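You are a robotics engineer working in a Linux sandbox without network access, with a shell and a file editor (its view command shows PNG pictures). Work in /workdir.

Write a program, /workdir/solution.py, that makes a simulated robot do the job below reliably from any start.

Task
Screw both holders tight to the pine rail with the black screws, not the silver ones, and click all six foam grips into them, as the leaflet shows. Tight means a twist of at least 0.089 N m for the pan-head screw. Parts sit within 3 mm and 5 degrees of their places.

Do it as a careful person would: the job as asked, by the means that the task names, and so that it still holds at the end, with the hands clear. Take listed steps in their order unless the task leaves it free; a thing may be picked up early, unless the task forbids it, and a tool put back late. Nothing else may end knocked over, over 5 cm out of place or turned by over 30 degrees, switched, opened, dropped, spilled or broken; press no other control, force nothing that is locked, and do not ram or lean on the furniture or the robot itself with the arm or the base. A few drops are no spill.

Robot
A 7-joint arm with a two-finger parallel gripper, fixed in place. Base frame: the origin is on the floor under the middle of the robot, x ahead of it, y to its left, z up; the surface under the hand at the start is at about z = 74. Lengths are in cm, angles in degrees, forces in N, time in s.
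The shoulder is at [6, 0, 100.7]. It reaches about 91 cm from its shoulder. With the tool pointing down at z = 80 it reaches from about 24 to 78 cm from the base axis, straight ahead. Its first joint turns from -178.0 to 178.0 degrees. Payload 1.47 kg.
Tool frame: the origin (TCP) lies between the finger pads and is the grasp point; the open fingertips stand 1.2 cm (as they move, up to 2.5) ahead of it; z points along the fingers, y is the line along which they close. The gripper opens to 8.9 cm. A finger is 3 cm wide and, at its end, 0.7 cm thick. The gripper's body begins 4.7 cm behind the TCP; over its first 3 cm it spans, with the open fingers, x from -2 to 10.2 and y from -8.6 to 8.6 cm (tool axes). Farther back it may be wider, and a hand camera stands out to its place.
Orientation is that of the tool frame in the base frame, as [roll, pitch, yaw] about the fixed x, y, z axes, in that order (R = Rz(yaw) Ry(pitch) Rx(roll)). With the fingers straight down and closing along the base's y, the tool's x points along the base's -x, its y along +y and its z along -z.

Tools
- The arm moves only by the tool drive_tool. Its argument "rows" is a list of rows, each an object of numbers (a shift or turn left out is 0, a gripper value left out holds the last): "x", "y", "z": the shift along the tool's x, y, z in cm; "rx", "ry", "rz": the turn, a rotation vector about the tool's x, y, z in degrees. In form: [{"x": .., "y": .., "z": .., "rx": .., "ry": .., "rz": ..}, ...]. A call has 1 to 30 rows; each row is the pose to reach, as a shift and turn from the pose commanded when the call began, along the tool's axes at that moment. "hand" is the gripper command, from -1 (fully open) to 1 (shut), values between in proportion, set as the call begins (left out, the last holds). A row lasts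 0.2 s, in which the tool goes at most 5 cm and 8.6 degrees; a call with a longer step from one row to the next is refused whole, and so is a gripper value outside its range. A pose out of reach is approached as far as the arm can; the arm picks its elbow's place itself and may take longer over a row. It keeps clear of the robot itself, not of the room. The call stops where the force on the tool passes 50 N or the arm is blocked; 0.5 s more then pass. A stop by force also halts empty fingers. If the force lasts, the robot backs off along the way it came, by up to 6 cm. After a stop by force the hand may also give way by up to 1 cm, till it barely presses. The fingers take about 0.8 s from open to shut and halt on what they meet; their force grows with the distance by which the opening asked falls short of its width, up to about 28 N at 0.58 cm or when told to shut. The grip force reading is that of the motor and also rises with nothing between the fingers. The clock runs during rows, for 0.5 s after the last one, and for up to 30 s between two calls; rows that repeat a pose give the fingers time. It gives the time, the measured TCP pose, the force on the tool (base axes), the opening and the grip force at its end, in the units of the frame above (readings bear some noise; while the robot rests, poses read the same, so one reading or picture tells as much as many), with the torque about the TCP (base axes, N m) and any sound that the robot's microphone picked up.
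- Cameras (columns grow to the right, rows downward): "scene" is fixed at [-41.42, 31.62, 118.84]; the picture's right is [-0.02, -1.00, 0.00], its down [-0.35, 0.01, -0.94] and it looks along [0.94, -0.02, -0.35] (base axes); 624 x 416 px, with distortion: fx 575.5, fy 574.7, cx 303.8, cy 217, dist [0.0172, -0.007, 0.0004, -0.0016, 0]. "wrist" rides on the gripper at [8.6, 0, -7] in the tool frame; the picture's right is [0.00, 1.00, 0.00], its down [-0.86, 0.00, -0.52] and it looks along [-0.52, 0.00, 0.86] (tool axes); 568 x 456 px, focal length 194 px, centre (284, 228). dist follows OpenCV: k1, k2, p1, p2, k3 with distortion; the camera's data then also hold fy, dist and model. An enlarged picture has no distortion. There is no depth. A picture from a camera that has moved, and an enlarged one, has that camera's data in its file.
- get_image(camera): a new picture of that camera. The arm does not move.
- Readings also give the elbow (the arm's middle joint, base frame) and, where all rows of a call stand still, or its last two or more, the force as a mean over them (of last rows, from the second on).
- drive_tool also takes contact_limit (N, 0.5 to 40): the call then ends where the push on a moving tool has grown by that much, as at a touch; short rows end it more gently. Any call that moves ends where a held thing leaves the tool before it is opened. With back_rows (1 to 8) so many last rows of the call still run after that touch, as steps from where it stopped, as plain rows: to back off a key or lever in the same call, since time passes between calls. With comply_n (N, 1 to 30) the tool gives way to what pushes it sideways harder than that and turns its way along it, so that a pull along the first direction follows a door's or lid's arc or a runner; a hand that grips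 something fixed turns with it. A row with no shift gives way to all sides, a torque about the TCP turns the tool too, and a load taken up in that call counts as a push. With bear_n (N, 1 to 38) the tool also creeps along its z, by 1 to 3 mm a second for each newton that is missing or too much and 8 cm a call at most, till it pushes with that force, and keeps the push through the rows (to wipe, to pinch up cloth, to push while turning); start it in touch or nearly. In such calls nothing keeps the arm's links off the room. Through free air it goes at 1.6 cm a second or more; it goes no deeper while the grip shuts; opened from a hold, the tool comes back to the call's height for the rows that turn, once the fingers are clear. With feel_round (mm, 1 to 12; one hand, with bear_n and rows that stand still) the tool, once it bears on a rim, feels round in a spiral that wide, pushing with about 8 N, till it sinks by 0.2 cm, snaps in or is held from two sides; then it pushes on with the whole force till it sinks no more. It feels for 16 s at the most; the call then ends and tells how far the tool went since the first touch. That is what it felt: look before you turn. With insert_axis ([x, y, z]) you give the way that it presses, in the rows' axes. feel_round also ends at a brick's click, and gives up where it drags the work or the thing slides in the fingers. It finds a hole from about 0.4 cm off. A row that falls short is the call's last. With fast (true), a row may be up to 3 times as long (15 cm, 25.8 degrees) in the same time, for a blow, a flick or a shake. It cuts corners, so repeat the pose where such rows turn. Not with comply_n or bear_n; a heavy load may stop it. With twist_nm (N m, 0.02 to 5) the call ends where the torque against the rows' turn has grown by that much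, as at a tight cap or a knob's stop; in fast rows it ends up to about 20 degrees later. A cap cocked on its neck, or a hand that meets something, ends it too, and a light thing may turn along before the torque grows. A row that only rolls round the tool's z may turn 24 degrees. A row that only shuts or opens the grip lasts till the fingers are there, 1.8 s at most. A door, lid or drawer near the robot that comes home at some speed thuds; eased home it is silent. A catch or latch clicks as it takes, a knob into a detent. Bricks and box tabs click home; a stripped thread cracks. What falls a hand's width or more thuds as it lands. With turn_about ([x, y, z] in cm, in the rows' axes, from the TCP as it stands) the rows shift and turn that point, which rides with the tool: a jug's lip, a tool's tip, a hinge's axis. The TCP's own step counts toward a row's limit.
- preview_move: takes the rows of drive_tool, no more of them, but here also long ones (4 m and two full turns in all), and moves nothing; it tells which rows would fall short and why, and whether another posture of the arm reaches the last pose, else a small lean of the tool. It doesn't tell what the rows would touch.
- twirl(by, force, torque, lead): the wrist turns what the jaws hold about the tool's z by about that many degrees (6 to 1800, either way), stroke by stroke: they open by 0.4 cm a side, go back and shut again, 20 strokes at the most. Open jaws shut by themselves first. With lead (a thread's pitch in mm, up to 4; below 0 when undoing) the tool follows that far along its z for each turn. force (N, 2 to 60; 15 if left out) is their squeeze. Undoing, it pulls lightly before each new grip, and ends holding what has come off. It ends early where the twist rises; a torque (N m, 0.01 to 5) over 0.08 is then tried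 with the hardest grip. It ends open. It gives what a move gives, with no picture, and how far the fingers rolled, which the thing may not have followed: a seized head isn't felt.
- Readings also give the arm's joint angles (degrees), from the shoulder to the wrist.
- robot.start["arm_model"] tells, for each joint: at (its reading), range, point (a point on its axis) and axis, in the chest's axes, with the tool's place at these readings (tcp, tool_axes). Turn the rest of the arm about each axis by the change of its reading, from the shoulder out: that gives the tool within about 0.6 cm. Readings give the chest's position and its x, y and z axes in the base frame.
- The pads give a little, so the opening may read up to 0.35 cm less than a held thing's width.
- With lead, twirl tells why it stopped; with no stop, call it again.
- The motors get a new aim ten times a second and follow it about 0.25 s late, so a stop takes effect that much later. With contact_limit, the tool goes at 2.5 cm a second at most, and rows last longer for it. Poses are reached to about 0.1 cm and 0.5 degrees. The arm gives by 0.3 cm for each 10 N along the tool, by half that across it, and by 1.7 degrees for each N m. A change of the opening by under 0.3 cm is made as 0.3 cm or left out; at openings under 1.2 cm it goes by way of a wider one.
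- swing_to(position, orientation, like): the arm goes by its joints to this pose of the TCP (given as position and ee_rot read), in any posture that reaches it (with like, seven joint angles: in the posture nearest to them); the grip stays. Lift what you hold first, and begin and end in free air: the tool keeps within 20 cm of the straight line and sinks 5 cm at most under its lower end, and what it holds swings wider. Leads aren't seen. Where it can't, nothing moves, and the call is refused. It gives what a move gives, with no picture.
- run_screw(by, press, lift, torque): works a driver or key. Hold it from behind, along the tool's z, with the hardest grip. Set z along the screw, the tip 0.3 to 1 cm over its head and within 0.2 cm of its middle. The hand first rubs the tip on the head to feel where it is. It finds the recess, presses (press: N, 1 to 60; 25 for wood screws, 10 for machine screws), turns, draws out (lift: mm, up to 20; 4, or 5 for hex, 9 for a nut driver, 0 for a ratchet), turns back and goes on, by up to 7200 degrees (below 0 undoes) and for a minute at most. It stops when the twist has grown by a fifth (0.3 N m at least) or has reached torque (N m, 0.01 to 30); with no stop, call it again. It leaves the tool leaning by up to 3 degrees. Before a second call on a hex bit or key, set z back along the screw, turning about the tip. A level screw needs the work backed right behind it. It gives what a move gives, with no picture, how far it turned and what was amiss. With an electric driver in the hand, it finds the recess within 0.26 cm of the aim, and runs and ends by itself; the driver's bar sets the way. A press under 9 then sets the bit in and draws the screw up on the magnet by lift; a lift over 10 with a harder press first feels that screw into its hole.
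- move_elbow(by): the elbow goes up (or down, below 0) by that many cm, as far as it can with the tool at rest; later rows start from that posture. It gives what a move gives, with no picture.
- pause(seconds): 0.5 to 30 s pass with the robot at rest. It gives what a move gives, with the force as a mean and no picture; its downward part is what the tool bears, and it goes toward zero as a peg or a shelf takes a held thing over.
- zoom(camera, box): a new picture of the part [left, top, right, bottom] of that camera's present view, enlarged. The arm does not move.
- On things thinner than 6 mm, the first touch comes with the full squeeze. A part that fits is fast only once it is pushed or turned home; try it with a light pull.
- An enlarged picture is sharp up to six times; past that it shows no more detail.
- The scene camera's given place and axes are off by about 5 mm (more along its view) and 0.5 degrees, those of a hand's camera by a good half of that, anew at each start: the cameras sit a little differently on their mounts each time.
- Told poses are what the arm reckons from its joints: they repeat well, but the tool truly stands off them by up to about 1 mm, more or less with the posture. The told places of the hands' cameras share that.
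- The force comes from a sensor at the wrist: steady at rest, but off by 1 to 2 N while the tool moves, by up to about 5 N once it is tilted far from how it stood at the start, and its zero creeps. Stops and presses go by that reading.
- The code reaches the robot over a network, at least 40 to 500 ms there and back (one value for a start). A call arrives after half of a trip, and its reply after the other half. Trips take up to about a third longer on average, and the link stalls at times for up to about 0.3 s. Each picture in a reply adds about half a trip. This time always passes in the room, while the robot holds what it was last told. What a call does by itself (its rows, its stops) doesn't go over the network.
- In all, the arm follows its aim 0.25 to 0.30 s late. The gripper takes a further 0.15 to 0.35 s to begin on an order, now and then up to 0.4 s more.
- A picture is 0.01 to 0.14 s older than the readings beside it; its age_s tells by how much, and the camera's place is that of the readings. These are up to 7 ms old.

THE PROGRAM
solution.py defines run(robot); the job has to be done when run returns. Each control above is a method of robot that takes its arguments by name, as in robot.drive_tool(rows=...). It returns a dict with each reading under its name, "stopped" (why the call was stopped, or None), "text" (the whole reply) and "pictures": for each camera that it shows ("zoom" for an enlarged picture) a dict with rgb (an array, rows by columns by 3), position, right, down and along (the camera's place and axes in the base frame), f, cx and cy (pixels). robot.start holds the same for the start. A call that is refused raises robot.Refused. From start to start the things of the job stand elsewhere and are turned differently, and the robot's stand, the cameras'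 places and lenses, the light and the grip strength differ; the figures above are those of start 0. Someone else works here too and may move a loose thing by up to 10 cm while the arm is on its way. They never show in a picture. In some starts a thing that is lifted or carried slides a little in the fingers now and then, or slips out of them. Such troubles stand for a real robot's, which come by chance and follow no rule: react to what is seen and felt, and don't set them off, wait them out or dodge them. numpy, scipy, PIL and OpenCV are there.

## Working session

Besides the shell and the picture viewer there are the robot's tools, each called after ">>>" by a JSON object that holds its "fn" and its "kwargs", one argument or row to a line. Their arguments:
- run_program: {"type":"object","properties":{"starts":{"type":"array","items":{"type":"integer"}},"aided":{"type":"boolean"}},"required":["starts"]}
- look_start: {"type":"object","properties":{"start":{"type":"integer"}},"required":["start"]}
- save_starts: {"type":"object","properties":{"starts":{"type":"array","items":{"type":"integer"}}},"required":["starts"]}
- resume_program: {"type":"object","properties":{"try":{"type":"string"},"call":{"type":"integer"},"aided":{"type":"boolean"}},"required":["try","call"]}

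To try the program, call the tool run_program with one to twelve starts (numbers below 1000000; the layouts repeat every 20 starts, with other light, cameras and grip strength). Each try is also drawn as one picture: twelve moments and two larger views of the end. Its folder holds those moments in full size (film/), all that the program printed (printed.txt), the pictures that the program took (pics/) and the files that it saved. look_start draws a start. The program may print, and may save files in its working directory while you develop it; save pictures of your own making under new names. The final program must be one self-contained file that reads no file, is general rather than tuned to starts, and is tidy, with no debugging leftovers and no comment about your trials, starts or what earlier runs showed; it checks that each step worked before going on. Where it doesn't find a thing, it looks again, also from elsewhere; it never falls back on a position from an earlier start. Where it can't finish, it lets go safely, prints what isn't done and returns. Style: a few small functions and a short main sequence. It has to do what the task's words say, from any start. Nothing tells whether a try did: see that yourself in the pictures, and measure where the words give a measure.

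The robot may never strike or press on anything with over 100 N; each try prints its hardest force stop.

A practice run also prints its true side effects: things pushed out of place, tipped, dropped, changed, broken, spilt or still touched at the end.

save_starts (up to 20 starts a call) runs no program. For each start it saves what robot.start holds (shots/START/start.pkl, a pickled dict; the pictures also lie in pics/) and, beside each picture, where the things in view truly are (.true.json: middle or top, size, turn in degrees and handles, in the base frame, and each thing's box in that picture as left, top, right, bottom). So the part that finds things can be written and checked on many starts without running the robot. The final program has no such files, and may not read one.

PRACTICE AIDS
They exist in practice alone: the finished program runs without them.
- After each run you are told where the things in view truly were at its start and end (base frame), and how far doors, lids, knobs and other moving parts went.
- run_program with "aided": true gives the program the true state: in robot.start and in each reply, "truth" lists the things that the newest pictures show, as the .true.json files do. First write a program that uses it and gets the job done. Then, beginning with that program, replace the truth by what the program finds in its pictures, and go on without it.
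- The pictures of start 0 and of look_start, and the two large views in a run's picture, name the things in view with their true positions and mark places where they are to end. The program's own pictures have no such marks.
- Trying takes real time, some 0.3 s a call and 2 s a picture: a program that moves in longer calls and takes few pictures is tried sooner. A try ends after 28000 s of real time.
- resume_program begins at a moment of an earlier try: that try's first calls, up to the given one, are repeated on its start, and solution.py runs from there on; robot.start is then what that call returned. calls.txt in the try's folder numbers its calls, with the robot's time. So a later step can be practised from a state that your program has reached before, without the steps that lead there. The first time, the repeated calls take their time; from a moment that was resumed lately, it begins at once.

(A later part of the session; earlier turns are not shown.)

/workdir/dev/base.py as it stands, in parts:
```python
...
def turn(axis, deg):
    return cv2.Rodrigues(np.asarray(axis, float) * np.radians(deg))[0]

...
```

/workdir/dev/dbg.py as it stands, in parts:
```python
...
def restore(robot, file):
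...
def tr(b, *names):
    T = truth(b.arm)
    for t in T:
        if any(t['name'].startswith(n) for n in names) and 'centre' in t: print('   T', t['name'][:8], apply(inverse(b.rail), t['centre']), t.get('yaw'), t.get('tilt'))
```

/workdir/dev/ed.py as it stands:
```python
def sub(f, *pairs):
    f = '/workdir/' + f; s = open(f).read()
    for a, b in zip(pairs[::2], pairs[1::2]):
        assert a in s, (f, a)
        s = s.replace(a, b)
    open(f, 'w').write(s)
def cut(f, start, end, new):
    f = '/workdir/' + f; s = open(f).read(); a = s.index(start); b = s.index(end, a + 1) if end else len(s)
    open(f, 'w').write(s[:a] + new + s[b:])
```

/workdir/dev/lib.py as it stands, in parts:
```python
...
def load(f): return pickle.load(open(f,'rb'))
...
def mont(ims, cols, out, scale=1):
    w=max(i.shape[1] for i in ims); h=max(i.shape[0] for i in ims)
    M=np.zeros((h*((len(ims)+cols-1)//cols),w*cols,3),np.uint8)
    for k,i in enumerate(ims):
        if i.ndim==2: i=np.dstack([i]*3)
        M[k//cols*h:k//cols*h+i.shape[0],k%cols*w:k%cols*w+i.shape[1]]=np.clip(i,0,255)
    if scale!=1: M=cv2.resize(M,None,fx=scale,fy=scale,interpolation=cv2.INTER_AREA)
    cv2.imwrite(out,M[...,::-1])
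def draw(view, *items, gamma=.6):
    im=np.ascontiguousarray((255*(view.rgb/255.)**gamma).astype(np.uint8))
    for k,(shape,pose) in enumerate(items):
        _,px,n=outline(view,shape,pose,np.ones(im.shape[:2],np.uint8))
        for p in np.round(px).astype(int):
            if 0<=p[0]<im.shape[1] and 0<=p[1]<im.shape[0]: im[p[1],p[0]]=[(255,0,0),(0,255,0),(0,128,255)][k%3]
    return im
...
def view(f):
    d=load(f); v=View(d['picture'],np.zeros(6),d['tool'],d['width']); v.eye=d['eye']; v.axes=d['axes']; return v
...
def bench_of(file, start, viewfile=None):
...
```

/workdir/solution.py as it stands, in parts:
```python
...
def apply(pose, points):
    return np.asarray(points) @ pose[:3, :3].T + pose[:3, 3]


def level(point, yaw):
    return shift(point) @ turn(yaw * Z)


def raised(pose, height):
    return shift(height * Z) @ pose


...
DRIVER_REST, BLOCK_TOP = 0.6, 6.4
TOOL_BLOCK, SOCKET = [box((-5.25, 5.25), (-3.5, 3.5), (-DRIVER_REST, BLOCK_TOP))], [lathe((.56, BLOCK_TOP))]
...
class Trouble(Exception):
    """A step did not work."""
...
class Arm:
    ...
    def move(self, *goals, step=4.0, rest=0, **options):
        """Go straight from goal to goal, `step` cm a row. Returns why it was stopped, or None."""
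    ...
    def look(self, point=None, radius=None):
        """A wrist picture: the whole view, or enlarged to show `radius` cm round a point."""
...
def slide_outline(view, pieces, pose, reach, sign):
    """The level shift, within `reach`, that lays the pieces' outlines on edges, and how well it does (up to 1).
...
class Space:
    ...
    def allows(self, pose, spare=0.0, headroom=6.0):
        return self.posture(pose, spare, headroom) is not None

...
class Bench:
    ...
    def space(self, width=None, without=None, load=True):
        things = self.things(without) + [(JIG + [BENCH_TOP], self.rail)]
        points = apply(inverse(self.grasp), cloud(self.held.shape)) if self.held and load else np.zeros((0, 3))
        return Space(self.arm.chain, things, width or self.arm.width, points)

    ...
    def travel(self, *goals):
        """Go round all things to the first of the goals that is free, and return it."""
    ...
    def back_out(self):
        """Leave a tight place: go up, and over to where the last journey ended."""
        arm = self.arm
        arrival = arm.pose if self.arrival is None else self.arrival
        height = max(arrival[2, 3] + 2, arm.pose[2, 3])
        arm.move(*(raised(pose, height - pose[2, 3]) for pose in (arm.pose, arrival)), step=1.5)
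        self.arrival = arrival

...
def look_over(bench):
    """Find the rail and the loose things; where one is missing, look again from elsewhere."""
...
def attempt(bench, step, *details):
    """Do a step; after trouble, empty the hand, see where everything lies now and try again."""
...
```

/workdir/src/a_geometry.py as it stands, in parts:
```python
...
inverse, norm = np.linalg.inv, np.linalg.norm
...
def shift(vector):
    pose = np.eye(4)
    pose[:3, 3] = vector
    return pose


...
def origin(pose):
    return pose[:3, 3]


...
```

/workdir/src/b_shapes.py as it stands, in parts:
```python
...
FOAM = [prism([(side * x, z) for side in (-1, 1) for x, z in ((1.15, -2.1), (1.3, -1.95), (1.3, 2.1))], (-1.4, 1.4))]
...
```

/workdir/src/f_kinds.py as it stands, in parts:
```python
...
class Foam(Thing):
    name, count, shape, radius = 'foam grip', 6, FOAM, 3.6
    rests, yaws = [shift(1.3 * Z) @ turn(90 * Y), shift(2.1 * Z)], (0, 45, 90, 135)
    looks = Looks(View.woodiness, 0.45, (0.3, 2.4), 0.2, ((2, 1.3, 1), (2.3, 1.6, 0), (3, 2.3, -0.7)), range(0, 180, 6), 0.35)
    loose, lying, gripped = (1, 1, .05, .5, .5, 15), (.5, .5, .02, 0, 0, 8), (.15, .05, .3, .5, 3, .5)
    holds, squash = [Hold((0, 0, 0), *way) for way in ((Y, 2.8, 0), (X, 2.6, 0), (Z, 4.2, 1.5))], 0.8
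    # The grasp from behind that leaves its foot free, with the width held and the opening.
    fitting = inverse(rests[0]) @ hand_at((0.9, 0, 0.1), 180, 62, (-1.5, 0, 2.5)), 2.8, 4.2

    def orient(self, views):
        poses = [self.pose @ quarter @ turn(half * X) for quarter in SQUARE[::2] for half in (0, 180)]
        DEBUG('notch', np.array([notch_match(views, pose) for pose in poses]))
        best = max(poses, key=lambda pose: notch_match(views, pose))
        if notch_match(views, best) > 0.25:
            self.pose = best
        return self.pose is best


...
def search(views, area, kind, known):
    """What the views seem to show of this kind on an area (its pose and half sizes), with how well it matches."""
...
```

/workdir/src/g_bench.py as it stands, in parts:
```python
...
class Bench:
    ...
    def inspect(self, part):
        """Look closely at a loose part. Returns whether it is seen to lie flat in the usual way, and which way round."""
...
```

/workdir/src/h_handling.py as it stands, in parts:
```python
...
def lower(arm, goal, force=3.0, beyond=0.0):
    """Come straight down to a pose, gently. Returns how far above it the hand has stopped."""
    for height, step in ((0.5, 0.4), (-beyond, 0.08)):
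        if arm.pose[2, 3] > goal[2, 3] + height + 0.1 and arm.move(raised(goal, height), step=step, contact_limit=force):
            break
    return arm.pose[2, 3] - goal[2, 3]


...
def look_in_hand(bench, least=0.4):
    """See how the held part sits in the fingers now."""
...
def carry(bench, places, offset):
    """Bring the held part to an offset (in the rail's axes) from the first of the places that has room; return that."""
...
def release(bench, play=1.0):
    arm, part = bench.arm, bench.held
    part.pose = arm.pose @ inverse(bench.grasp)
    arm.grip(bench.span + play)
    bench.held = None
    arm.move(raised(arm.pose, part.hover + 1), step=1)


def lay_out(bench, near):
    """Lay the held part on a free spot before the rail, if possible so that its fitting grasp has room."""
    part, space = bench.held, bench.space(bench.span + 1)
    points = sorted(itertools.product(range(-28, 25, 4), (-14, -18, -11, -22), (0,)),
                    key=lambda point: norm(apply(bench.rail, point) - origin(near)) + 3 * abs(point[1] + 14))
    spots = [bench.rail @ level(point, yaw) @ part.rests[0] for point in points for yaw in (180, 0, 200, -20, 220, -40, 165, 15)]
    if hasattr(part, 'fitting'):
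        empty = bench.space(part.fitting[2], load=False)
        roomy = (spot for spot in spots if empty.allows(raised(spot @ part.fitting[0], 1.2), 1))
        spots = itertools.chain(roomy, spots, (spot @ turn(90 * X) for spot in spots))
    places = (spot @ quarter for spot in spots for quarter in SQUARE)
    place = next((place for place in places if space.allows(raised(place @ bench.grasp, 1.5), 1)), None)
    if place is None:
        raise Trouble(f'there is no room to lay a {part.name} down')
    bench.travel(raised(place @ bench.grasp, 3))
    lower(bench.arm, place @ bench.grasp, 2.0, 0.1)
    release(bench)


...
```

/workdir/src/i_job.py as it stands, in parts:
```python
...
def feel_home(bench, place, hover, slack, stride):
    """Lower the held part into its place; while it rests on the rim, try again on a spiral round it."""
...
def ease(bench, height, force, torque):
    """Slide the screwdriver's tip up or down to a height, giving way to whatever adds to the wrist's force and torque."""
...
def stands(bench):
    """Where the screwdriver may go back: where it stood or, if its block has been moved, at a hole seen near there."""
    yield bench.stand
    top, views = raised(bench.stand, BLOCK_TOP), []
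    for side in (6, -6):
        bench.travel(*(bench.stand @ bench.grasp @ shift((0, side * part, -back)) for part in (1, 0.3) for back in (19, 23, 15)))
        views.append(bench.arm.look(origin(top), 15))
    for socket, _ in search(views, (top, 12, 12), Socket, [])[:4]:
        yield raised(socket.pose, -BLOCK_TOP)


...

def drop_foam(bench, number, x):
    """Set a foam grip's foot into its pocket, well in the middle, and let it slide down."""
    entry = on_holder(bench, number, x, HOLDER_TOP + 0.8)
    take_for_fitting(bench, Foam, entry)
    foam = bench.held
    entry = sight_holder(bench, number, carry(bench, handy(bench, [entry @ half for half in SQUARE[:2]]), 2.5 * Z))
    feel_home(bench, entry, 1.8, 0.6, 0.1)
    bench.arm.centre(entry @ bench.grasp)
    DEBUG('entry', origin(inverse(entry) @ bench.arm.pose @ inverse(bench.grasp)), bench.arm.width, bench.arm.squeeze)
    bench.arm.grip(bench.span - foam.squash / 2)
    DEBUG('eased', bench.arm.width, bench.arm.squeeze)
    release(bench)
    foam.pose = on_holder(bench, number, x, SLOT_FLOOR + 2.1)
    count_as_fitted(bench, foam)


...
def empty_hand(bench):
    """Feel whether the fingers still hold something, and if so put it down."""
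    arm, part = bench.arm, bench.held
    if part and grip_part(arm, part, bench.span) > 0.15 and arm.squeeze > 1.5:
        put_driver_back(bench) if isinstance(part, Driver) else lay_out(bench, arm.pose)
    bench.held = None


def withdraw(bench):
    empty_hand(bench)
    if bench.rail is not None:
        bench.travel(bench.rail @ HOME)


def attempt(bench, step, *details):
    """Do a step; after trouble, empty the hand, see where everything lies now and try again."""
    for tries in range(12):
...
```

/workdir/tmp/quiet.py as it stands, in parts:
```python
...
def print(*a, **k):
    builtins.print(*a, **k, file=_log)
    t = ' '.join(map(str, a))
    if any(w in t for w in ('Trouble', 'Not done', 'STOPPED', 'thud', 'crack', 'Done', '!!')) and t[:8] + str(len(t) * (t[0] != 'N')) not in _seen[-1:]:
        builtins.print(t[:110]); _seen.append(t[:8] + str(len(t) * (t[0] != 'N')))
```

```bash
cd /workdir; grep -h "socket" runs/05*/log.txt | awk '{print $NF}' | sort -n | tr '\n' ' '; echo; cat dev/mo.py; python3 dev/mo.py 2 1 055_start16/fit1054 055_start16/fit0997; sed -n 1,200p src/d_vision.py
```

```text
0.42 0.45 0.47 0.62 0.63 0.64 0.65 0.65 0.65 0.66 0.66 0.66 0.66 0.66 0.67 0.69 0.69 0.69 0.69 0.69 0.69 0.7 0.7 0.7 0.7 0.7 0.7 0.7 0.7 0.71 0.72 0.72 0.72 0.72 0.72 0.73 0.73 0.73 0.73 0.75 0.76 
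import sys,cv2,glob,numpy as np,os
# mo.py cols scale glob...
if os.path.exists('/workdir/tmp/a.png'): os.remove('/workdir/tmp/a.png')
c,s=int(sys.argv[1]),float(sys.argv[2]); fs=[f for g in sys.argv[3:] for f in sorted(glob.glob('/workdir/runs/'+g+'*')) if f[-3:] in ('jpg','png')]
ims=[cv2.putText(cv2.resize(cv2.imread(f),(568,456)),f.split('start')[-1][:-4],(3,28),0,1,(255,255,0),2) for f in fs]
ims+=[0*ims[0]]*(-len(ims)%c)
cv2.imwrite('/workdir/tmp/a.png',cv2.resize(np.vstack([np.hstack(ims[k:k+c]) for k in range(0,len(ims),c)]),None,fx=s,fy=s,interpolation=cv2.INTER_AREA)); print(len(fs))
4
# ---------------------------------------------------------------- pictures


class View:
    """A picture and its camera. `mount` corrects the told camera: shifts and turns in its own axes."""

    def __init__(self, picture, mount, tool, width):
        self.picture, self.tool, self.width = picture, tool, width
        told = np.array([picture['right'], picture['down'], picture['along']])
        self.eye = picture['position'] + mount[:3] @ told
        self.axes = turn(mount[3:])[:3, :3].T @ told
        self.f, self.middle = picture['f'], np.array([picture['cx'], picture['cy']]) - 0.5
        self.rgb = picture['rgb']

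    def pixels(self, points):
        seen = (points - self.eye) @ self.axes.T
        return seen[..., :2] / np.maximum(seen[..., 2:], 0.5) * self.f + self.middle

    def before_lens(self, points):
        """The part of a convex piece that lies in front of the camera."""
        depths = (points - self.eye) @ self.axes[2:].T - 0.5
        front, back = np.flatnonzero(depths > 0), np.flatnonzero(depths <= 0)[:, None]
        cuts = (points[back] * depths[front] - points[front] * depths[back]) / (depths[front] - depths[back])
        return np.vstack([points[front], *cuts])

    def mask(self, shape, pose, grow=0):
        mask = np.zeros(self.rgb.shape[:2], np.uint8)
        for piece in shape:
            points = self.before_lens(apply(pose, piece))
            if len(points):
                cv2.fillConvexPoly(mask, cv2.convexHull(np.int32(self.pixels(points) * 8)), 1, shift=3)
        return cv2.dilate(mask, np.ones((2 * grow + 1,) * 2, np.uint8))

    def clear(self, things=()):
        """1 where neither the hand nor one of the things is seen."""
        masks = [self.mask(shape, pose, round(1 + self.f / 200)) for shape, pose in [(hand_shape(self.width), self.tool), *things]]
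        return np.pad(1 - np.max(masks, 0)[2:-2, 2:-2], 2)

    def grey(self):
        return cv2.GaussianBlur(self.rgb.mean(2, dtype=np.float32), (0, 0), 0.8)

    def logs(self):
        return np.log(cv2.GaussianBlur(np.float32(self.rgb), (0, 0), 1.0) + 8).transpose(2, 0, 1)

    def woodiness(self):
        """High on wood, lit or shaded; low on black and grey things."""
        red, _, blue = self.logs()
        return red - 0.65 * blue

    def dullness(self):
        """Low on orange things only."""
        red, green, _ = self.logs()
        return np.minimum(green - red, -0.3)

    def specks(self):
        """Low on small dark things."""
        size = round(0.04 * self.f) | 1
        return -cv2.morphologyEx(self.woodiness(), cv2.MORPH_BLACKHAT, np.ones((size, size)))

    def paper_edges(self):
        """Low where paper begins beyond wood."""
        red, _, blue = self.logs()
        return cv2.filter2D(red - blue, -1, np.float32([[0.25]] * 4 + [[0]] * 7 + [[-0.25]] * 4))


def sample(image, pixels):
    return cv2.remap(image, np.float32(pixels), None, cv2.INTER_LINEAR)


def grid(pose, half_x, half_y, step):
    """Points on the xy plane of a pose; rows run along y, columns along x."""
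    xs, ys = (np.arange(-round(half / step), round(half / step) + 1) * step for half in (half_x, half_y))
    return apply(pose, xs[None, :, None] * X + ys[:, None, None] * Y)


def stencil(yaw, step, frames):
    """A filter of nested rectangles, each given as half its length, half its width and the weight of its mean."""
    x, y, _ = grid(turn(-yaw * Z), *[norm(frames[-1][:2])] * 2, step).transpose(2, 0, 1)
    insides = [np.clip(np.minimum(a - abs(x), b - abs(y)) / step + 0.5, 0, 1) for a, b, _ in frames]
    rings = np.diff([0 * x] + insides, axis=0)
    return np.float32(sum(ring / ring.sum() * weight for ring, (_, _, weight) in zip(rings, frames)))


def find_jig(view):
    """The rail's frame, from the dark jig round the light rail, and how well that matches."""
    points = grid(shift([*view.eye[:2], BENCH_HEIGHT + 2]), 70, 70, 0.5)
    pixels = view.pixels(points)
    seen = sample(view.clear(), pixels)
    dark = cv2.morphologyEx(np.log(sample(view.grey(), pixels) + 8) * seen, cv2.MORPH_BLACKHAT, np.ones((11, 11)))
    dark = np.where(seen, np.minimum(dark / 0.6, 1), 0.5)
    frames = (22.5, 3.5, -1), (24.2, 4.7, 0), (26.2, 6.3, 1), (27.2, 7.5, 0), (29, 9, -0.5)
    scores = np.array([cv2.filter2D(dark, -1, stencil(yaw, 0.5, frames)) for yaw in range(180)])
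    yaw, row, column = np.unravel_index(scores.argmax(), scores.shape)
    middle = points[row, column] - 2 * Z
    return level(middle, yaw if heading(yaw + 90) @ middle > 0 else yaw + 180), scores.max()


def outline(view, shape, pose, clear):
    """Visible points on a shape's outline: in the shape's frame, in pixels, and their outward normals."""
    found = []
    for piece in shape:
        corners = view.pixels(apply(pose, piece))
        ring = cv2.convexHull(np.float32(corners), returnPoints=False)[:, 0]
        ring = np.r_[ring, ring[0]]
        sides = np.diff(corners[ring], axis=0)
        lengths = norm(sides, axis=1) + 1e-9
        places = np.interp(np.arange(1, lengths.sum() - .1, 3), np.r_[0, lengths.cumsum()], np.arange(len(ring)))
        side, part = places.astype(int), places[:, None] % 1
        normals = sides[side, ::-1] * (1, -1) / lengths[side, None]
        found.append(np.c_[piece[ring[side]] * (1 - part) + piece[ring[side + 1]] * part, normals])
    points, normals = np.hsplit(np.vstack(found + [np.zeros((1, 5))]), [3])
    pixels = view.pixels(apply(pose, points))
    keep = sample(clear & ~view.mask(shape, pose), [pixels + 2.5 * normals])[0] & sample(clear, [pixels])[0] > 0
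    return points[keep], pixels[keep], normals[keep]


def slide_outline(view, pieces, pose, reach, sign):
    """The level shift, within `reach`, that lays the pieces' outlines on edges, and how well it does (up to 1).

    `sign` is 1 for pieces darker than their background, -1 for lighter ones, and 0 for either.
    """
    shifts = np.float32(grid(np.eye(4), reach, reach, 0.02))
    slopes = np.dstack(np.gradient(np.log(view.grey() + 15))[::-1]) / 0.05
    score = np.zeros(shifts.shape[:2])
    for piece in pieces:
        points, _, normals = outline(view, [piece], pose, view.clear())
        for point, (x, y) in zip(apply(pose, points), normals):
            out, along = np.tanh(sample(slopes, view.pixels(point + shifts)) @ [[x, y], [y, -x]]).transpose(2, 0, 1)
            score += (sign * out if sign else abs(out) - abs(along)) / max(len(points), 12) / len(pieces)
    return shifts[np.unravel_index(score.argmax(), score.shape)], score.max()


def find_steps(image, pixels, normals, reach):
    """Along each normal, where the image rises most steeply, and how steeply."""
    along = np.arange(-np.ceil(reach) - 1, np.ceil(reach) + 1.1, 0.5)
    lines = pixels[:, None] + along[None, :, None] * normals[:, None]
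    profile = sum(sample(image, lines + k * normals[:, None, ::-1] * (1, -1)) for k in (-1.2, 0, 1.2)) / 3
    slope, along = (profile[:, 2:] - profile[:, :-2]), along[1:-1]
    best = (slope * np.exp(-0.5 * (along / reach) ** 2))[:, 1:-1].argmax(1) + 1
    before, peak, after = (slope[np.arange(len(best)), best + k] for k in (-1, 0, 1))
    return along[best] + np.clip(0.25 * (after - before) / np.maximum(2 * peak - before - after, 1e-6), -.5, .5), peak


def fit_outline(views, shape, guess, slack, reach, tone=View.woodiness, others=()):
    """Fit a shape, lower in `tone` than its background, to its outline in the views.

    `slack` tells how far the guess may be off (shifts and turns; z is up, y the way the fingers close), `reach`
    how far to look for the outline. Returns the pose and the share of the outline that was found there.
    """
    frame = level(origin(guess), facing(views[0].tool))

    def posed(change):
        return frame @ shift(change[:3] * slack[:3]) @ turn(change[3:] * slack[3:]) @ inverse(frame) @ guess

    def misses(change):
        pose = posed(change)
        return np.concatenate([((view.pixels(apply(pose, points)) - marks) * normals).sum(1)
                               for view, points, marks, normals in edges])

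    layers = [(view, view.clear(others), tone(view), view.grey()) for view in views]
    change, share = np.zeros(6), 0.0
    for part in (1, 1, 0.5, 0.25, 0.1, 0):
        edges, spreads, count = [], [], 0
        for view, clear, toned, grey in layers:
            points, pixels, normals = outline(view, shape, posed(change), clear)
            if len(points):
                span = max(2.5, part * reach * view.f / norm(origin(guess) - view.eye))
                by_grey = part == 0 and tone is View.woodiness
                offsets, slopes = find_steps(grey if by_grey else toned, pixels, normals, span)
                sharp = slopes > (1.2 if by_grey else 0.025)
                edges.append((view, points[sharp], (pixels + offsets[:, None] * normals)[sharp], normals[sharp]))
                spreads += [span / 3] * sharp.sum()
                count += len(points)
        if len(spreads) < 8:
            return guess, 0.0
        for _ in range(3):
            miss = misses(change)
            slopes = np.array([(misses(change + 1e-3 * step) - miss) * 1e3 for step in np.eye(6)])
            weighted = slopes / (np.square(spreads) + miss ** 2) / 8
            change = change - np.linalg.solve(weighted @ slopes.T + np.eye(6), weighted @ miss + change)
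        share = (np.abs(misses(change)) < 1.5).sum() / count
    return posed(change), share


def notch_match(views, pose):
    """How well the sides of a foam grip at this pose show its notch, slit and eye (up to 1)."""
    x, z = np.meshgrid(np.arange(-1, 1.01, 0.05), np.arange(-1.85, 1.86, 0.05))
    cut = (np.hypot(x, z + 0.73) < 0.53) | ((abs(x) < np.maximum(0.6 * (z - 0.85), 0.1)) & (z > -0.73))
    matches = [0]
    for view in views:
        eye = apply(inverse(pose), view.eye)
        if abs(eye[1]) > 0.25 * norm(eye):
            face = np.dstack([x, np.full_like(x, 1.4 * np.sign(eye[1])), z])
            tone = np.log(sample(view.grey(), view.pixels(apply(pose, face))) + 8)
            marks = np.minimum(abs(tone - np.median(tone)), 0.25)
            matches.append(np.cov(marks.ravel(), cut.ravel())[0, 1] / (marks.std() * cut.std() + 1e-3))
    return sum(matches) / len(views)
```

View /workdir/tmp/a.png

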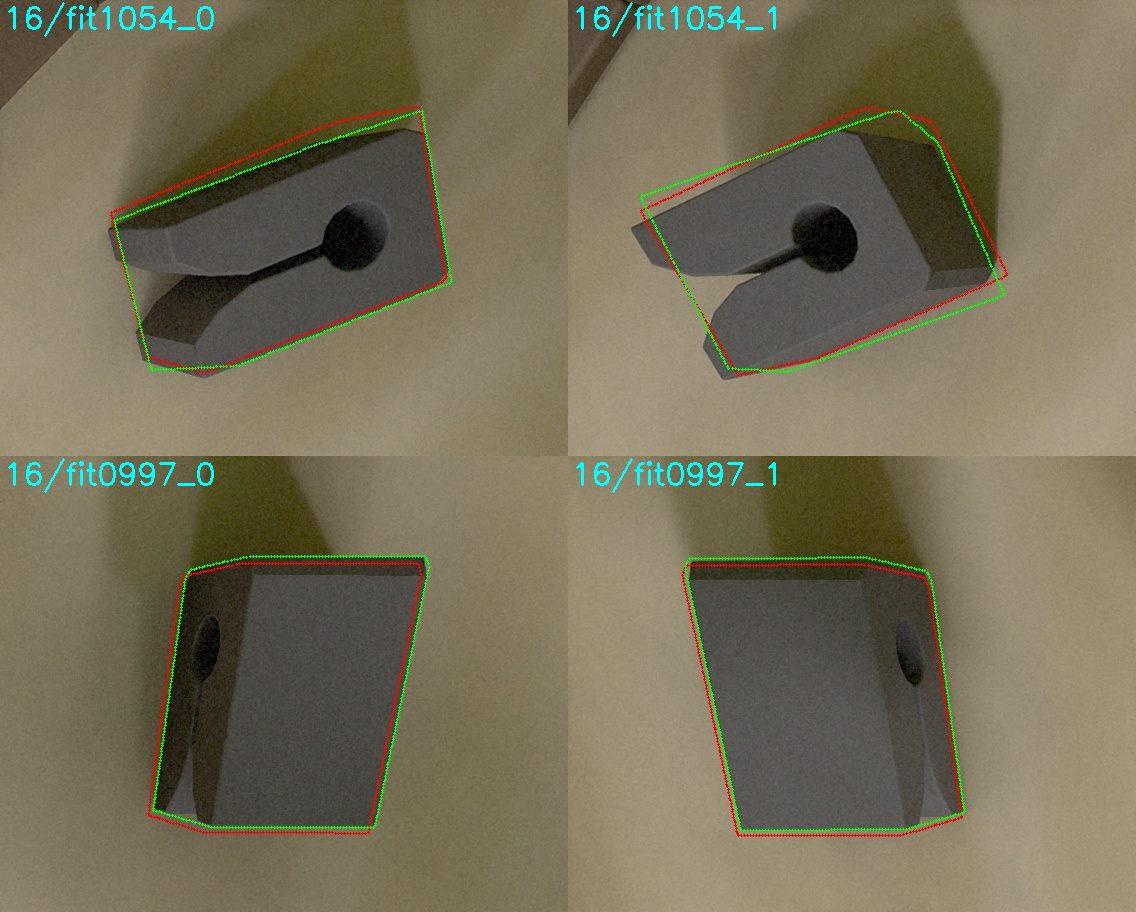

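```bash
cd /workdir; sed -n 1,9p src/f_kinds.py; sed -n 59,82p src/f_kinds.py; cat > tmp/e.py <<'E'
exec(open('dev/ed.py').read())
sub('src/f_kinds.py',"""    rests, yaws = [shift(1.3 * Z) @ turn(90 * Y), shift(2.1 * Z)], (0, 45, 90, 135)
""","""    rests = [shift(1.3 * Z) @ turn(90 * Y), shift(1.4 * Z) @ turn(90 * Y) @ turn(90 * Z), shift(2.1 * Z)]
    yaws = (0, 45, 90, 135, 180)
""")
E
python3 tmp/e.py
cat > tmp/x.py <<'E'
exec(open('dev/lib.py').read())
def DEBUG(t,*a):
    if t=='fit': print('  share',round(a[3],2))
    if t=='notch': print('  notch',a[0])
ims=[]
for n in ('1054','1094','0997'):
    d=load(f'runs/055_start16/pose{n}.pkl')
    b=bench_of(f'runs/055_start16/pose{n}.pkl',16)
    views=[view(f'runs/055_start16/fit{n}_{k}.pkl') for k in (0,1)]
    p=[p for p in b.loose if isinstance(p,Foam)][0]
    b.two_views=lambda part: views
    t=time.time()
    try: print(n,b.inspect(p),origin(inverse(b.rail)@p.pose),time.time()-t)
    except Trouble as e: print(n,e)
    ims+=[draw(v,(FOAM,p.pose)) for v in views]
mont(ims[:2],2,'tmp/a.png')
E
python3 tmp/x.py; ls runs/055_start16/pics | sed -n '/^05[789]/p;/^5[789]/p'
```

```text
# ---------------------------------------------------------------- the things of the job

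# How a thing shows from above: low in `tone` by `contrast` at all `heights`, within a stencil of `frames` at one of the `yaws`.
Looks = namedtuple('Looks', 'tone contrast heights step frames yaws match')
# Where the fingers may close on a thing, along which axis, how wide it is there, and how awkward that is.
Hold = namedtuple('Hold', 'point across width cost')
SQUARE = [turn(angle * Z) for angle in (0, 180, 90, 270)]


class Driver(Thing):
    name, count, shape, rests = 'screwdriver', 1, DRIVER, [shift(DRIVER_REST * Z)]
    looks = Looks(View.dullness, 0.4, (12.6, 22.4), 0.25, ((2.2, 2.2, 1), (3, 3, -0.5)), range(-42, 43, 6), 0.25)
    middle, radius, hover, tone = 16 * Z, 9, 7, staticmethod(View.dullness)
    loose, lying, gripped = (1, 1, .01, .3, .3, 8), (.01, .01, 0, 0, 0, 0), (.5, .02, .5, .3, 3, 0)

    def guesses(self, floor, tilts=()):
        return [self.pose]

    def fit(self, views, guess, slack, reach, others):
        about = shift(self.middle)
        pose, share = fit_outline(views, [HANDLE[0] - self.middle], guess @ about, np.array(slack), reach, self.tone)
        return pose @ inverse(about), share

    def grasps(self, floor):
        for quarter, lean in itertools.product(SQUARE, (-46, -52)):
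            pose = self.pose @ quarter @ hand_at(17.5 * Z, 0, lean, (0, 0, 0.7))
            yield abs(wrap(yaw_of(axis(pose, Z)) - yaw_of(origin(pose)))) / 10 - lean / 10, pose, 4.1, 6.2


class Socket(Thing):
    looks = Looks(View.specks, 0.35, (0,), 0.1, ((0.4, 0.4, 1), (0.7, 0.7, 0), (2, 2, -1)), (0,), 0.1)


  share 0.71
  notch [0.86 0.13 0.   0.  ]
1054 True [ 18.3  -11.53   1.46] 0.7536988258361816
  share 0.68
  share 0.7
  notch [0.15 0.87 0.   0.  ]
1094 True [ 18.29 -11.49   1.49] 3.5686886310577393
  share 0.79
  notch [ 0.46 -0.01 -0.11  0.06]
0997 True [ 16.04 -14.08   1.37] 0.7205555438995361
057_zoom.json
057_zoom.png
058_zoom.json
058_zoom.png
584_zoom.json
584_zoom.png
586_zoom.json
586_zoom.png
588_zoom.json
588_zoom.png
589_zoom.json
589_zoom.png
```

View /workdir/tmp/a.png

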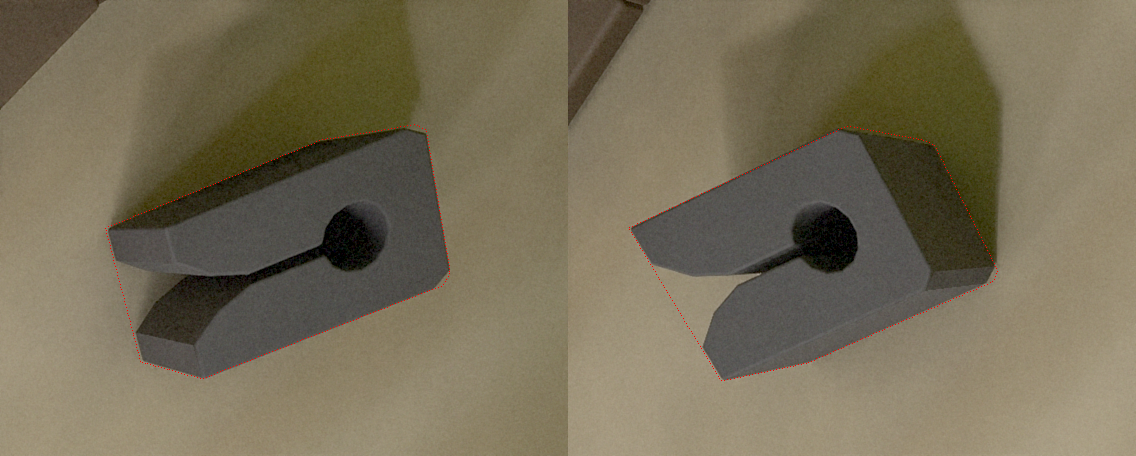

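```bash
cd /workdir; python3 dev/mo.py 4 0.5 055_start16/pics/57 055_start16/pics/58 055_start16/pics/59 055_start16/pics/60 055_start15/pics/43; sed -n '/^576 /,/^600 /p' runs/055_start16/trace.txt | cut -c1-100
```

```text
9
576 drive 876.7 n3 h c p[73.88, 5.61, 99.88] F[0.9, 0.6, -3.0] w4.19 f28.0 
577 drive 883.4 n30 h c p[78.12, 2.62, 108.03] F[0.7, 0.2, -2.8] w4.19 f27.7 
578 drive 890.3 n30 h c p[91.28, -0.25, 103.81] F[1.0, 0.1, -2.8] w4.19 f27.8 
579 drive 891.7 n3 h c p[92.89, -0.35, 102.27] F[1.3, 0.2, -3.1] w4.19 f27.4 
581 drive 894.4 n9 h c p[80.14, 8.86, 105.33] F[1.5, 0.4, -2.7] w4.19 f27.1 
583 drive 896.6 n7 h c p[77.45, -2.87, 105.35] F[1.1, 0.4, -2.8] w4.19 f27.8 
585 drive 899.2 n8 h c p[85.04, 13.26, 102.24] F[1.1, 0.2, -3.3] w4.19 f28.3 
586 drive 900.3 n2 h c6 p[85.21, 13.21, 102.26] F[1.1, 0.4, -2.9] w4.19 f27.6 
588 drive 901.7 n3 h c p[85.1, 13.23, 104.23] F[0.9, 0.5, -3.0] w4.19 f27.6 
589 drive 903.4 n5 h1.0 c p[85.1, 13.24, 104.2] F[1.0, 0.5, -3.0] w4.19 f28.3 
590 drive 905.8 n8 h c p[92.98, -0.35, 102.12] F[1.1, 0.6, -3.1] w4.19 f28.0 
591 drive 907.0 n2 h c6 p[92.92, -0.27, 102.3] F[1.1, 0.4, -3.1] w4.19 f27.8 
593 drive 909.1 n6 h c p[92.91, -0.34, 100.2] F[1.1, 0.1, -2.7] w4.19 f27.4 
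594 drive 910.6 n4 h c2.5 p[92.9, -0.34, 98.88] F[0.8, 0.7, -2.8] w4.19 f28.2 
595 drive 913.0 n9 h c2.5 p[92.84, -0.27, 98.24] F[0.9, 0.4, -3.0] w4.19 f28.1 
596 drive 914.5 n4 h c p[92.8, -0.29, 97.75] F[1.1, 0.4, -2.7] w4.19 f27.8 
597 drive 915.9 n4 h c p[92.84, -0.31, 97.31] F[1.1, 0.3, -2.8] w4.19 f27.4 
598 drive 917.4 n4 h c p[92.87, -0.3, 96.78] F[1.0, 0.3, -2.8] w4.19 f28.1 
599 drive 918.9 n4 h c p[92.82, -0.35, 96.27] F[1.2, 0.6, -3.0] w4.19 f28.1 
600 drive 920.3 n4 h c p[92.85, -0.35, 95.75] F[1.0, 0.4, -2.9] w4.19 f27.4 
```

View /workdir/tmp/a.png

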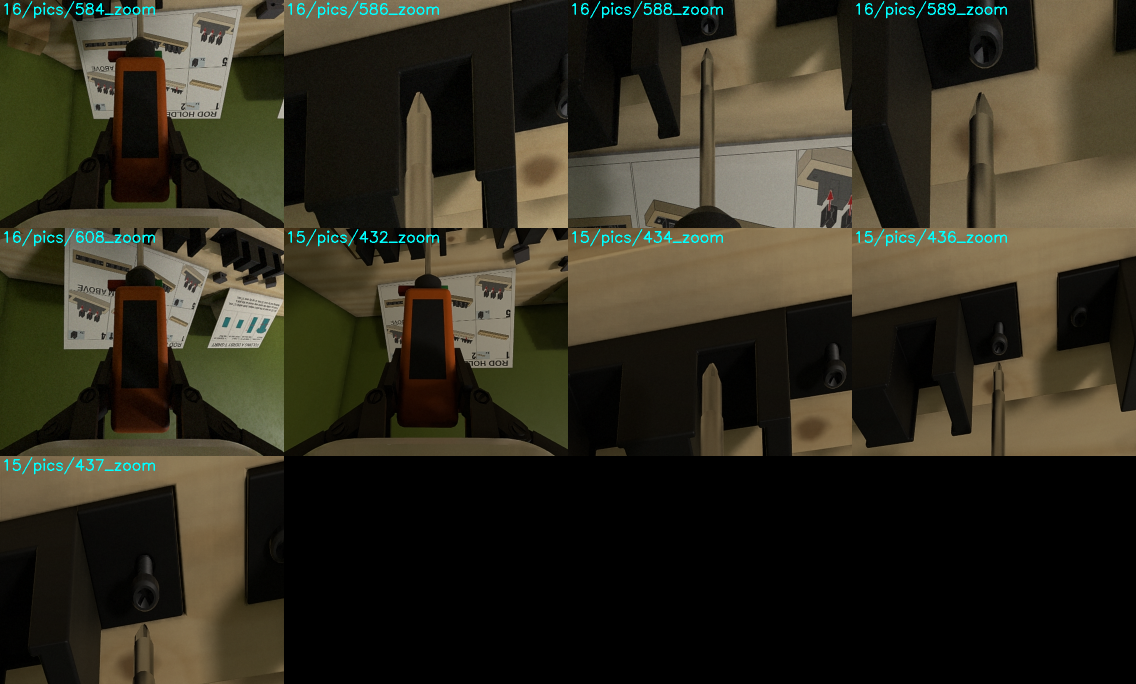

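```bash
cd /workdir; n=$(grep -c 'zoom\|get_image' <(head -579 runs/055_start16/calls.txt)); ls runs/055_start16/pics | grep png | grep -v '^000' | sort -n | sed -n "$((n+1)),$((n+5))p" > tmp/l; n=$(grep -c 'zoom\|get_image' <(head -428 runs/055_start15/calls.txt)); m=$(ls runs/055_start15/pics | grep png | grep -v '^000' | sort -n | sed -n "$((n+1))p"); python3 dev/mo.py 3 0.6 $(sed 's#^#055_start16/pics/#' tmp/l) 055_start15/pics/$m
```

```text
6
```

View /workdir/tmp/a.png

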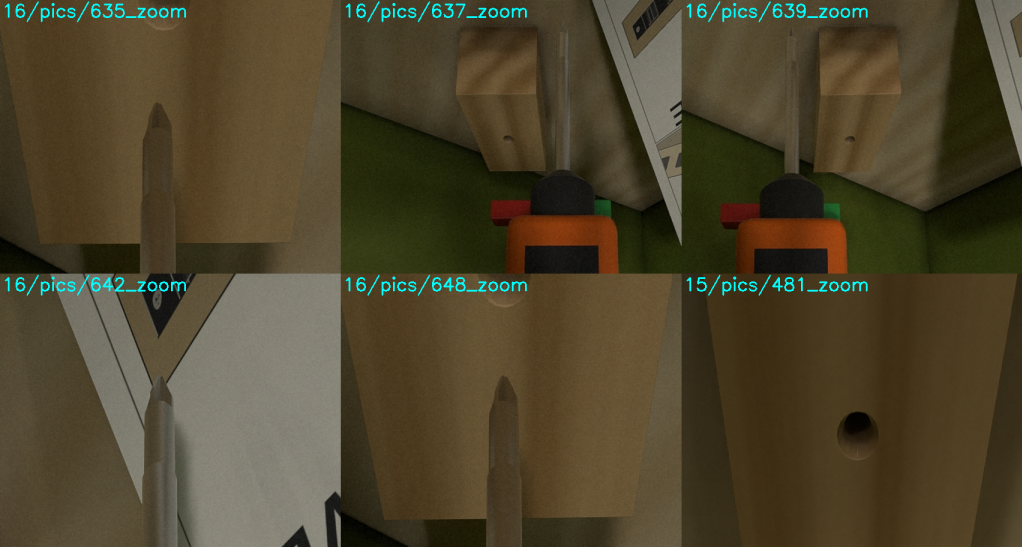

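```bash
cd /workdir; cat > tmp/e.py <<'E'
exec(open('dev/ed.py').read())
cut('src/i_job.py',"    for socket, _ in search(views, (top","def drop_foam",'''    for socket, _ in search(views, (top, 12, 12), Socket, [])[:6]:
        x, _, z = apply(inverse(bench.leaflet), origin(socket.pose))
        if abs(x) > 22 or z > 2:
            yield raised(socket.pose, -BLOCK_TOP)


def find_socket(bench):
    """Bring the screwdriver beside the socket of its block, and return the pose in which it is to stand there."""
    for stand in stands(bench):
        goals = [raised(stand @ bench.grasp @ shift((0, side, -3)), 7.5) for side in (2, -2)]
        if any(map(bench.space().allows, goals)):
            bench.travel(*goals)
            off, match = slide_outline(bench.arm.look(apply(stand, BLOCK_TOP * Z), 2.5), SOCKET, stand, 1, 1)
            DEBUG('socket', off, match)
            if match > 0.52:
                return shift(off) @ stand
    raise Trouble('the block of the screwdriver is not in sight')


def put_driver_back(bench):
    arm = bench.arm
    if bench.held:
        bench.stand = find_socket(bench)
        look_in_hand(bench)
        arm.move(raised(bench.stand @ bench.grasp, 8), step=1, rest=3)
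        force, torque = arm.force, arm.torque
        feel_home(bench, raised(bench.stand, 5.2), 1.8, 0.55, 0.25)
        ease(bench, bench.stand[2, 3] + 0.5, force, torque)
        lower(arm, bench.stand @ bench.grasp, 4, 0.2)
        release(bench, 2)


''')
sub('src/i_job.py','''def withdraw(bench):
    empty_hand(bench)
''','''def withdraw(bench):
    """Put down what the fingers still hold, on the bench if nowhere else, and take the hand away."""
    with contextlib.suppress(Trouble):
        empty_hand(bench)
    if bench.held:
        bench.back_out()
        lay_out(bench, bench.arm.pose)
''')
sub('src/f_kinds.py',"""    loose, lying, gripped = (1, 1, .01, .3, .3, 8), (.01, .01, 0, 0, 0, 0), (.5, .02, .5, .3, 3, 0)
""","""    loose, lying, gripped = (1, 1, .01, .3, .3, 8), (.01, .01, 0, 0, 0, 0), (.5, .02, .5, .3, 3, 0)
    on_its_side = shift((-13, 0, 2.6)) @ turn(90 * Y)
""")
sub('src/h_handling.py',"""    spots = [bench.rail @ level(point, yaw) @ part.rests[0] for point""","""    rest = part.on_its_side if isinstance(part, Driver) else part.rests[0]
    spots = [bench.rail @ level(point, yaw) @ rest for point""")
E
python3 tmp/e.py
cat > tmp/t.py <<'E'
def run(robot):
    b = restore(robot, '/workdir/runs/055_start15/stage428.pkl')
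    put_driver_back(b)
    tr(b, 'electric', 'tool')
E
cat src/*.py dev/dbg.py tmp/t.py > solution.py
```

```text
(no output)
```

>>> {"fn": "resume_program", "kwargs": {
  "try": "055_start15",
  "call": 432,
  "aided": true
}}

```text
start 15: the program ran to its end; ended at 727 s after 22 calls; force stops 0; side effects: none; picture: runs/056_start15/film.png
truly, at the start (base frame, cm): three-slot holder middle [36.9, 33.7, 77.0], turned 117.0 degrees; three-slot holder middle [50.8, 13.6, 77.0], turned -53.0 degrees; foam grip middle [26.7, 53.8, 75.3], turned 101.0 degrees; foam grip middle [16.3, 50.0, 75.3], turned -160.0 degrees; foam grip middle [51.7, 59.7, 75.3], turned 142.0 degrees; foam grip middle [35.0, 21.7, 75.3], turned 151.0 degrees; foam grip middle [39.7, 56.5, 75.3], turned 87.0 degrees; foam grip middle [58.1, 45.9, 75.3], turned 72.0 degrees; pan-head screw middle [58.7, -1.6, 74.3], turned 117.0 degrees; boxed screw middle [23.3, 41.4, 74.7], turned -147.0 degrees; boxed screw middle [21.4, 39.4, 74.7], turned 85.0 degrees; screw carton middle [20.7, 41.5, 74.8], turned -41.0 degrees; boxed screw middle [20.2, 43.7, 74.7], turned -88.0 degrees; boxed screw middle [18.5, 42.0, 74.7], turned -102.0 degrees; rack top rail middle [59.6, 28.1, 75.9], turned -45.0 degrees
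truly, at the end (base frame, cm): three-slot holder middle [51.3, 36.2, 80.5], turned 135.0 degrees; three-slot holder middle [67.6, 19.9, 80.5], turned -45.0 degrees; foam grip middle [26.7, 53.8, 75.3], turned 101.0 degrees; foam grip middle [16.3, 50.0, 75.3], turned -160.0 degrees; foam grip middle [51.7, 59.7, 75.3], turned 142.0 degrees; foam grip middle [35.0, 21.7, 75.3], turned 151.0 degrees; foam grip middle [39.7, 56.5, 75.3], turned 87.0 degrees; foam grip middle [58.1, 45.9, 75.3], turned 72.0 degrees; electric cross screwdriver middle [80.1, -0.8, 89.9], turned -31.0 degrees; way bar (green end pushed in: it drives in; red: o middle [79.9, -1.3, 84.9], slid to 0.5 (shut -0.5, open 0.5); electric cross screwdriver shaft middle [80.2, -1.0, 79.5], turned to -8927.5 degrees (shut 0.0, open 360.0); tool block middle [80.2, -1.1, 77.5], turned -31.0 degrees; screw block middle [72.7, -6.2, 75.1], turned -45.0 degrees; rack top rail middle [59.5, 28.1, 75.9], turned -45.0 degrees
truly, parts that move: way bar (green end pushed in: it drives in; red: o slides from -5 (shut) to 5 (open) mm: 5 at the start, 5 to 5 on the way, 5 at the end; electric cross screwdriver shaft turns from 0 (shut) to 360 (open) degrees: 0 at the start, -8927.5 to 0 on the way, -8927.5 at the end
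  socket [0.   0.02 0.  ] 0.69
  fit 3 screwd H 0.78 [ 1.69 -0.06 -0.55] [-0. -5.  0.] err [-0.06  0.07 -0.05] tilt 6
  home 0 [ 0.   -0.03] -0.27
  ease -4.43 [0.06 0.9  0.45] 0.0
  ease -3.92 [-0.03  0.76 -0.37] 0.01
  ease -3.4 [-0.1   0.38  0.03] -0.01
  ease -2.93 [-0.35  0.13  0.22] 0.0
  ease -2.42 [-0.37  0.13 -0.15] 0.02
  ease -1.91 [-0.22  0.32  0.08] -0.03
  ease -1.46 [-0.16  0.03 -0.1 ] 0.01
  ease -0.98 [-0.18  0.07  0.1 ] 0.0
  ease -0.41 [ 0.21 -0.07  0.  ] 0.01
  ease -0.04 [-0.15  0.29  0.01] -0.02
   T electric [34.97 -5.9  15.9 ] -31.0 1
   T electric [35.18 -5.97  5.5 ] None None
   T tool blo [35.26 -6.04  3.5 ] -31.0 0
```

```bash
cd /workdir; cat > tmp/t.py <<'E'
def run(robot):
    if robot.start['gripper_width'] > 4 and robot.start['finger_force'] > 20:
        b = restore(robot, '/workdir/runs/055_start15/stage428.pkl')
        b.back_out(); lay_out(b, b.arm.pose); withdraw(b)
        tr(b, 'electric', 'tool')
        look_over(b)
    else:
        b = restore(robot, '/workdir/runs/055_start16/pose1054.pkl')
        attempt(b, drop_foam, 1, 5.2); attempt(b, click_foam, 1, 5.2)
E
cat src/*.py dev/dbg.py tmp/t.py > solution.py
```

```text
(no output)
```

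>>> {"fn": "resume_program", "kwargs": {
  "try": "055_start15",
  "call": 432,
  "aided": true
}}

```text
start 15: the program crashed; ended at 700 s after 3 calls; force stops 0; side effects: hr tools power is still touched; picture: runs/057_start15/film.png
truly, at the start (base frame, cm): three-slot holder middle [36.9, 33.7, 77.0], turned 117.0 degrees; three-slot holder middle [50.8, 13.6, 77.0], turned -53.0 degrees; foam grip middle [26.7, 53.8, 75.3], turned 101.0 degrees; foam grip middle [16.3, 50.0, 75.3], turned -160.0 degrees; foam grip middle [51.7, 59.7, 75.3], turned 142.0 degrees; foam grip middle [35.0, 21.7, 75.3], turned 151.0 degrees; foam grip middle [39.7, 56.5, 75.3], turned 87.0 degrees; foam grip middle [58.1, 45.9, 75.3], turned 72.0 degrees; pan-head screw middle [58.7, -1.6, 74.3], turned 117.0 degrees; boxed screw middle [23.3, 41.4, 74.7], turned -147.0 degrees; boxed screw middle [21.4, 39.4, 74.7], turned 85.0 degrees; screw carton middle [20.7, 41.5, 74.8], turned -41.0 degrees; boxed screw middle [20.2, 43.7, 74.7], turned -88.0 degrees; boxed screw middle [18.5, 42.0, 74.7], turned -102.0 degrees; rack top rail middle [59.6, 28.1, 75.9], turned -45.0 degrees
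truly, at the end (base frame, cm): three-slot holder middle [51.3, 36.2, 80.5], turned 135.0 degrees; three-slot holder middle [67.6, 19.9, 80.5], turned -45.0 degrees; foam grip middle [26.7, 53.8, 75.3], turned 101.0 degrees; foam grip middle [16.3, 50.0, 75.3], turned -160.0 degrees; foam grip middle [51.7, 59.7, 75.3], turned 142.0 degrees; foam grip middle [35.0, 21.7, 75.3], turned 151.0 degrees; foam grip middle [39.7, 56.5, 75.3], turned 87.0 degrees; foam grip middle [58.1, 45.9, 75.3], turned 72.0 degrees; pan-head screw middle [61.0, 26.5, 77.4], turned 131.0 degrees; pan-head screw middle [74.2, 13.4, 77.4], turned -124.0 degrees; pan-head screw middle [57.9, 29.6, 77.4], turned -136.0 degrees; electric cross screwdriver middle [72.0, 9.5, 101.1], turned 39.0 degrees; way bar (green end pushed in: it drives in; red: o middle [72.7, 9.3, 96.1], slid to 0.5 (shut -0.5, open 0.5); electric cross screwdriver shaft middle [72.9, 9.9, 90.8], turned to -8927.5 degrees (shut 0.0, open 360.0); tool block middle [80.3, -0.9, 77.5], turned -31.0 degrees; screw block middle [72.7, -6.2, 75.1], turned -45.0 degrees
truly, parts that move: way bar (green end pushed in: it drives in; red: o slides from -5 (shut) to 5 (open) mm: 5 at the start, 5 to 5 on the way, 5 at the end; electric cross screwdriver shaft turns from 0 (shut) to 360 (open) degrees: -8927.5 at the start, -8927.5 to -8927.5 on the way, -8927.5 at the end
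Traceback (most recent call last):
  File "solution.py", line 1453, in run
    b.back_out(); lay_out(b, b.arm.pose); withdraw(b)
                  ~~~~~~~^^^^^^^^^^^^^^^
  File "solution.py", line 990, in lay_out
    bench.travel(raised(place @ bench.grasp, 3))
    ~~~~~~~~~~~~^^^^^^^^^^^^^^^^^^^^^^^^^^^^^^^^
  File "solution.py", line 727, in travel
    goal, joints, routes = self.plan(space, goals)
                           ~~~~~~~~~^^^^^^^^^^^^^^
  File "solution.py", line 722, in plan
    raise Trouble('the hand finds no free way')
<run_path>.Trouble: the hand finds no free way
```

>>> {"fn": "resume_program", "kwargs": {
  "try": "055_start16",
  "call": 1047,
  "aided": true
}}

```text
start 16: the program ran to its end; ended at 1773 s after 56 calls; force stops 0; side effects: none; picture: runs/058_start16/film.png
truly, at the start (base frame, cm): three-slot holder middle [40.9, 15.6, 77.0], turned 0.0 degrees; three-slot holder middle [54.6, -0.4, 77.0], turned 160.0 degrees; foam grip middle [35.7, 28.6, 75.3], turned 13.0 degrees; foam grip middle [36.8, 59.0, 75.3], turned -72.0 degrees; foam grip middle [38.0, 49.3, 75.3], turned 11.0 degrees; foam grip middle [45.0, 52.2, 75.3], turned 22.0 degrees; foam grip middle [55.3, 46.2, 75.3], turned -53.0 degrees; foam grip middle [18.6, 50.7, 75.3], turned 53.0 degrees; pan-head screw middle [69.9, -19.2, 74.3], turned -89.0 degrees; pan-head screw middle [87.0, -8.8, 74.3], turned -64.0 degrees; pan-head screw middle [64.0, -12.2, 74.3], turned -39.0 degrees; rack top rail middle [59.6, 21.0, 75.9], turned -45.0 degrees; screw block middle [72.7, -13.3, 75.1], turned -45.0 degrees; leaflet middle [79.9, 30.9, 87.3], turned -49.0 degrees; boxed screw middle [21.4, 32.4, 74.7], turned 85.0 degrees
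truly, at the end (base frame, cm): three-slot holder middle [51.5, 29.0, 80.5], turned -45.0 degrees; three-slot holder middle [67.7, 12.7, 80.5], turned 135.0 degrees; foam grip middle [47.8, 32.6, 81.2], turned 134.0 degrees; foam grip middle [67.7, 12.7, 81.2], turned 136.0 degrees; foam grip middle [64.0, 16.4, 81.2], turned 136.0 degrees; foam grip middle [55.2, 25.3, 81.2], turned -45.0 degrees; foam grip middle [51.5, 29.0, 81.2], turned -45.0 degrees; foam grip middle [71.4, 9.1, 81.2], turned -45.0 degrees; pan-head screw middle [74.3, 6.2, 77.4], turned 101.0 degrees; pan-head screw middle [58.1, 22.4, 77.4], turned -92.0 degrees; rack top rail middle [59.6, 20.9, 75.9], turned -45.0 degrees; leaflet middle [79.9, 30.9, 87.3], turned -49.0 degrees; electric cross screwdriver middle [93.3, -0.6, 89.9], turned -13.0 degrees; way bar (green end pushed in: it drives in; red: o middle [93.3, -1.1, 84.8], slid to 0.5 (shut -0.5, open 0.5); screw block middle [72.7, -13.3, 75.1], turned -45.0 degrees; tool block middle [93.6, -0.6, 77.5], turned -13.0 degrees
truly, parts that move: way bar (green end pushed in: it drives in; red: o slides from -5 (shut) to 5 (open) mm: 5 at the start, 5 to 5 on the way, 5 at the end
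  fit 6 foam g 2 0.73 [-0.16  0.1   0.15] [-0.  0. 90.] err [-0.08 -0.01 -0.01] tilt 90
  notch [0.86 0.13 0.   0.  ]
  take foam grip -1.6 0 2.6 4.2 [-0. -0. -1.]
  fit 9 foam g 1 0.77 [-0.04 -0.01 -0.  ] [0. 0. 0.] err [-0.07  0.03 -0.02] tilt 90
  lowered -0.0
  fit 24 foam g 2 0.79 [ 0.09  0.01 -0.  ] [ 0. -0. -0.] err [-0.07 -0.08 -0.02] tilt 90
  notch [ 0.67  0.21 -0.12  0.  ]
  fit 27 foam g 1 0.84 [-0.02 -0.    0.08] [-0.  0. -0.] err [-0.15 -0.06 -0.02] tilt 90
  lowered -0.0
  fit 36 holder 1 0.98 [ 0.07 -0.1  -0.  ] [0. 0. 0.] err [-0.14 -0.08 -0.07] tilt 0
  home 0 [ 0.03 -0.03] -0.24
  entry [ 0.03 -0.03 -0.24] 2.59 18.5
  eased 2.59 7.0
  top 0.02
  pressing 0 0.0 [0.05 0.03 0.18] [-0.03  0.13 -0.02]
  pressing 1 -0.15 [-0.55 -0.39  2.67] [-0.02  0.18 -0.03]
    52 heard: snap
  pressing 2 -0.26 [-1.44 -0.88  6.19] [-0.1   0.25 -0.03]
  foam err [-0.1  -0.14  0.03] tilt 0
```

```bash
cd /workdir; cat > tmp/e.py <<'E'
exec(open('dev/ed.py').read())
cut('src/h_handling.py',"    place = next((place for place in places if space.allows(raised","    lower(bench.arm, place @ bench.grasp, 2.0",'''    free = (place for place in places if space.allows(raised(place @ bench.grasp, 1.5), 1))
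    place = carry(bench, list(itertools.islice(free, 8)), 3 * Z)
''')
E
python3 tmp/e.py
cat > tmp/t.py <<'E'
def run(robot):
    b = restore(robot, '/workdir/runs/055_start15/stage428.pkl')
    b.back_out(); lay_out(b, b.arm.pose); withdraw(b)
    tr(b, 'electric', 'tool')
E
cat src/*.py dev/dbg.py tmp/t.py > solution.py
```

```text
(no output)
```

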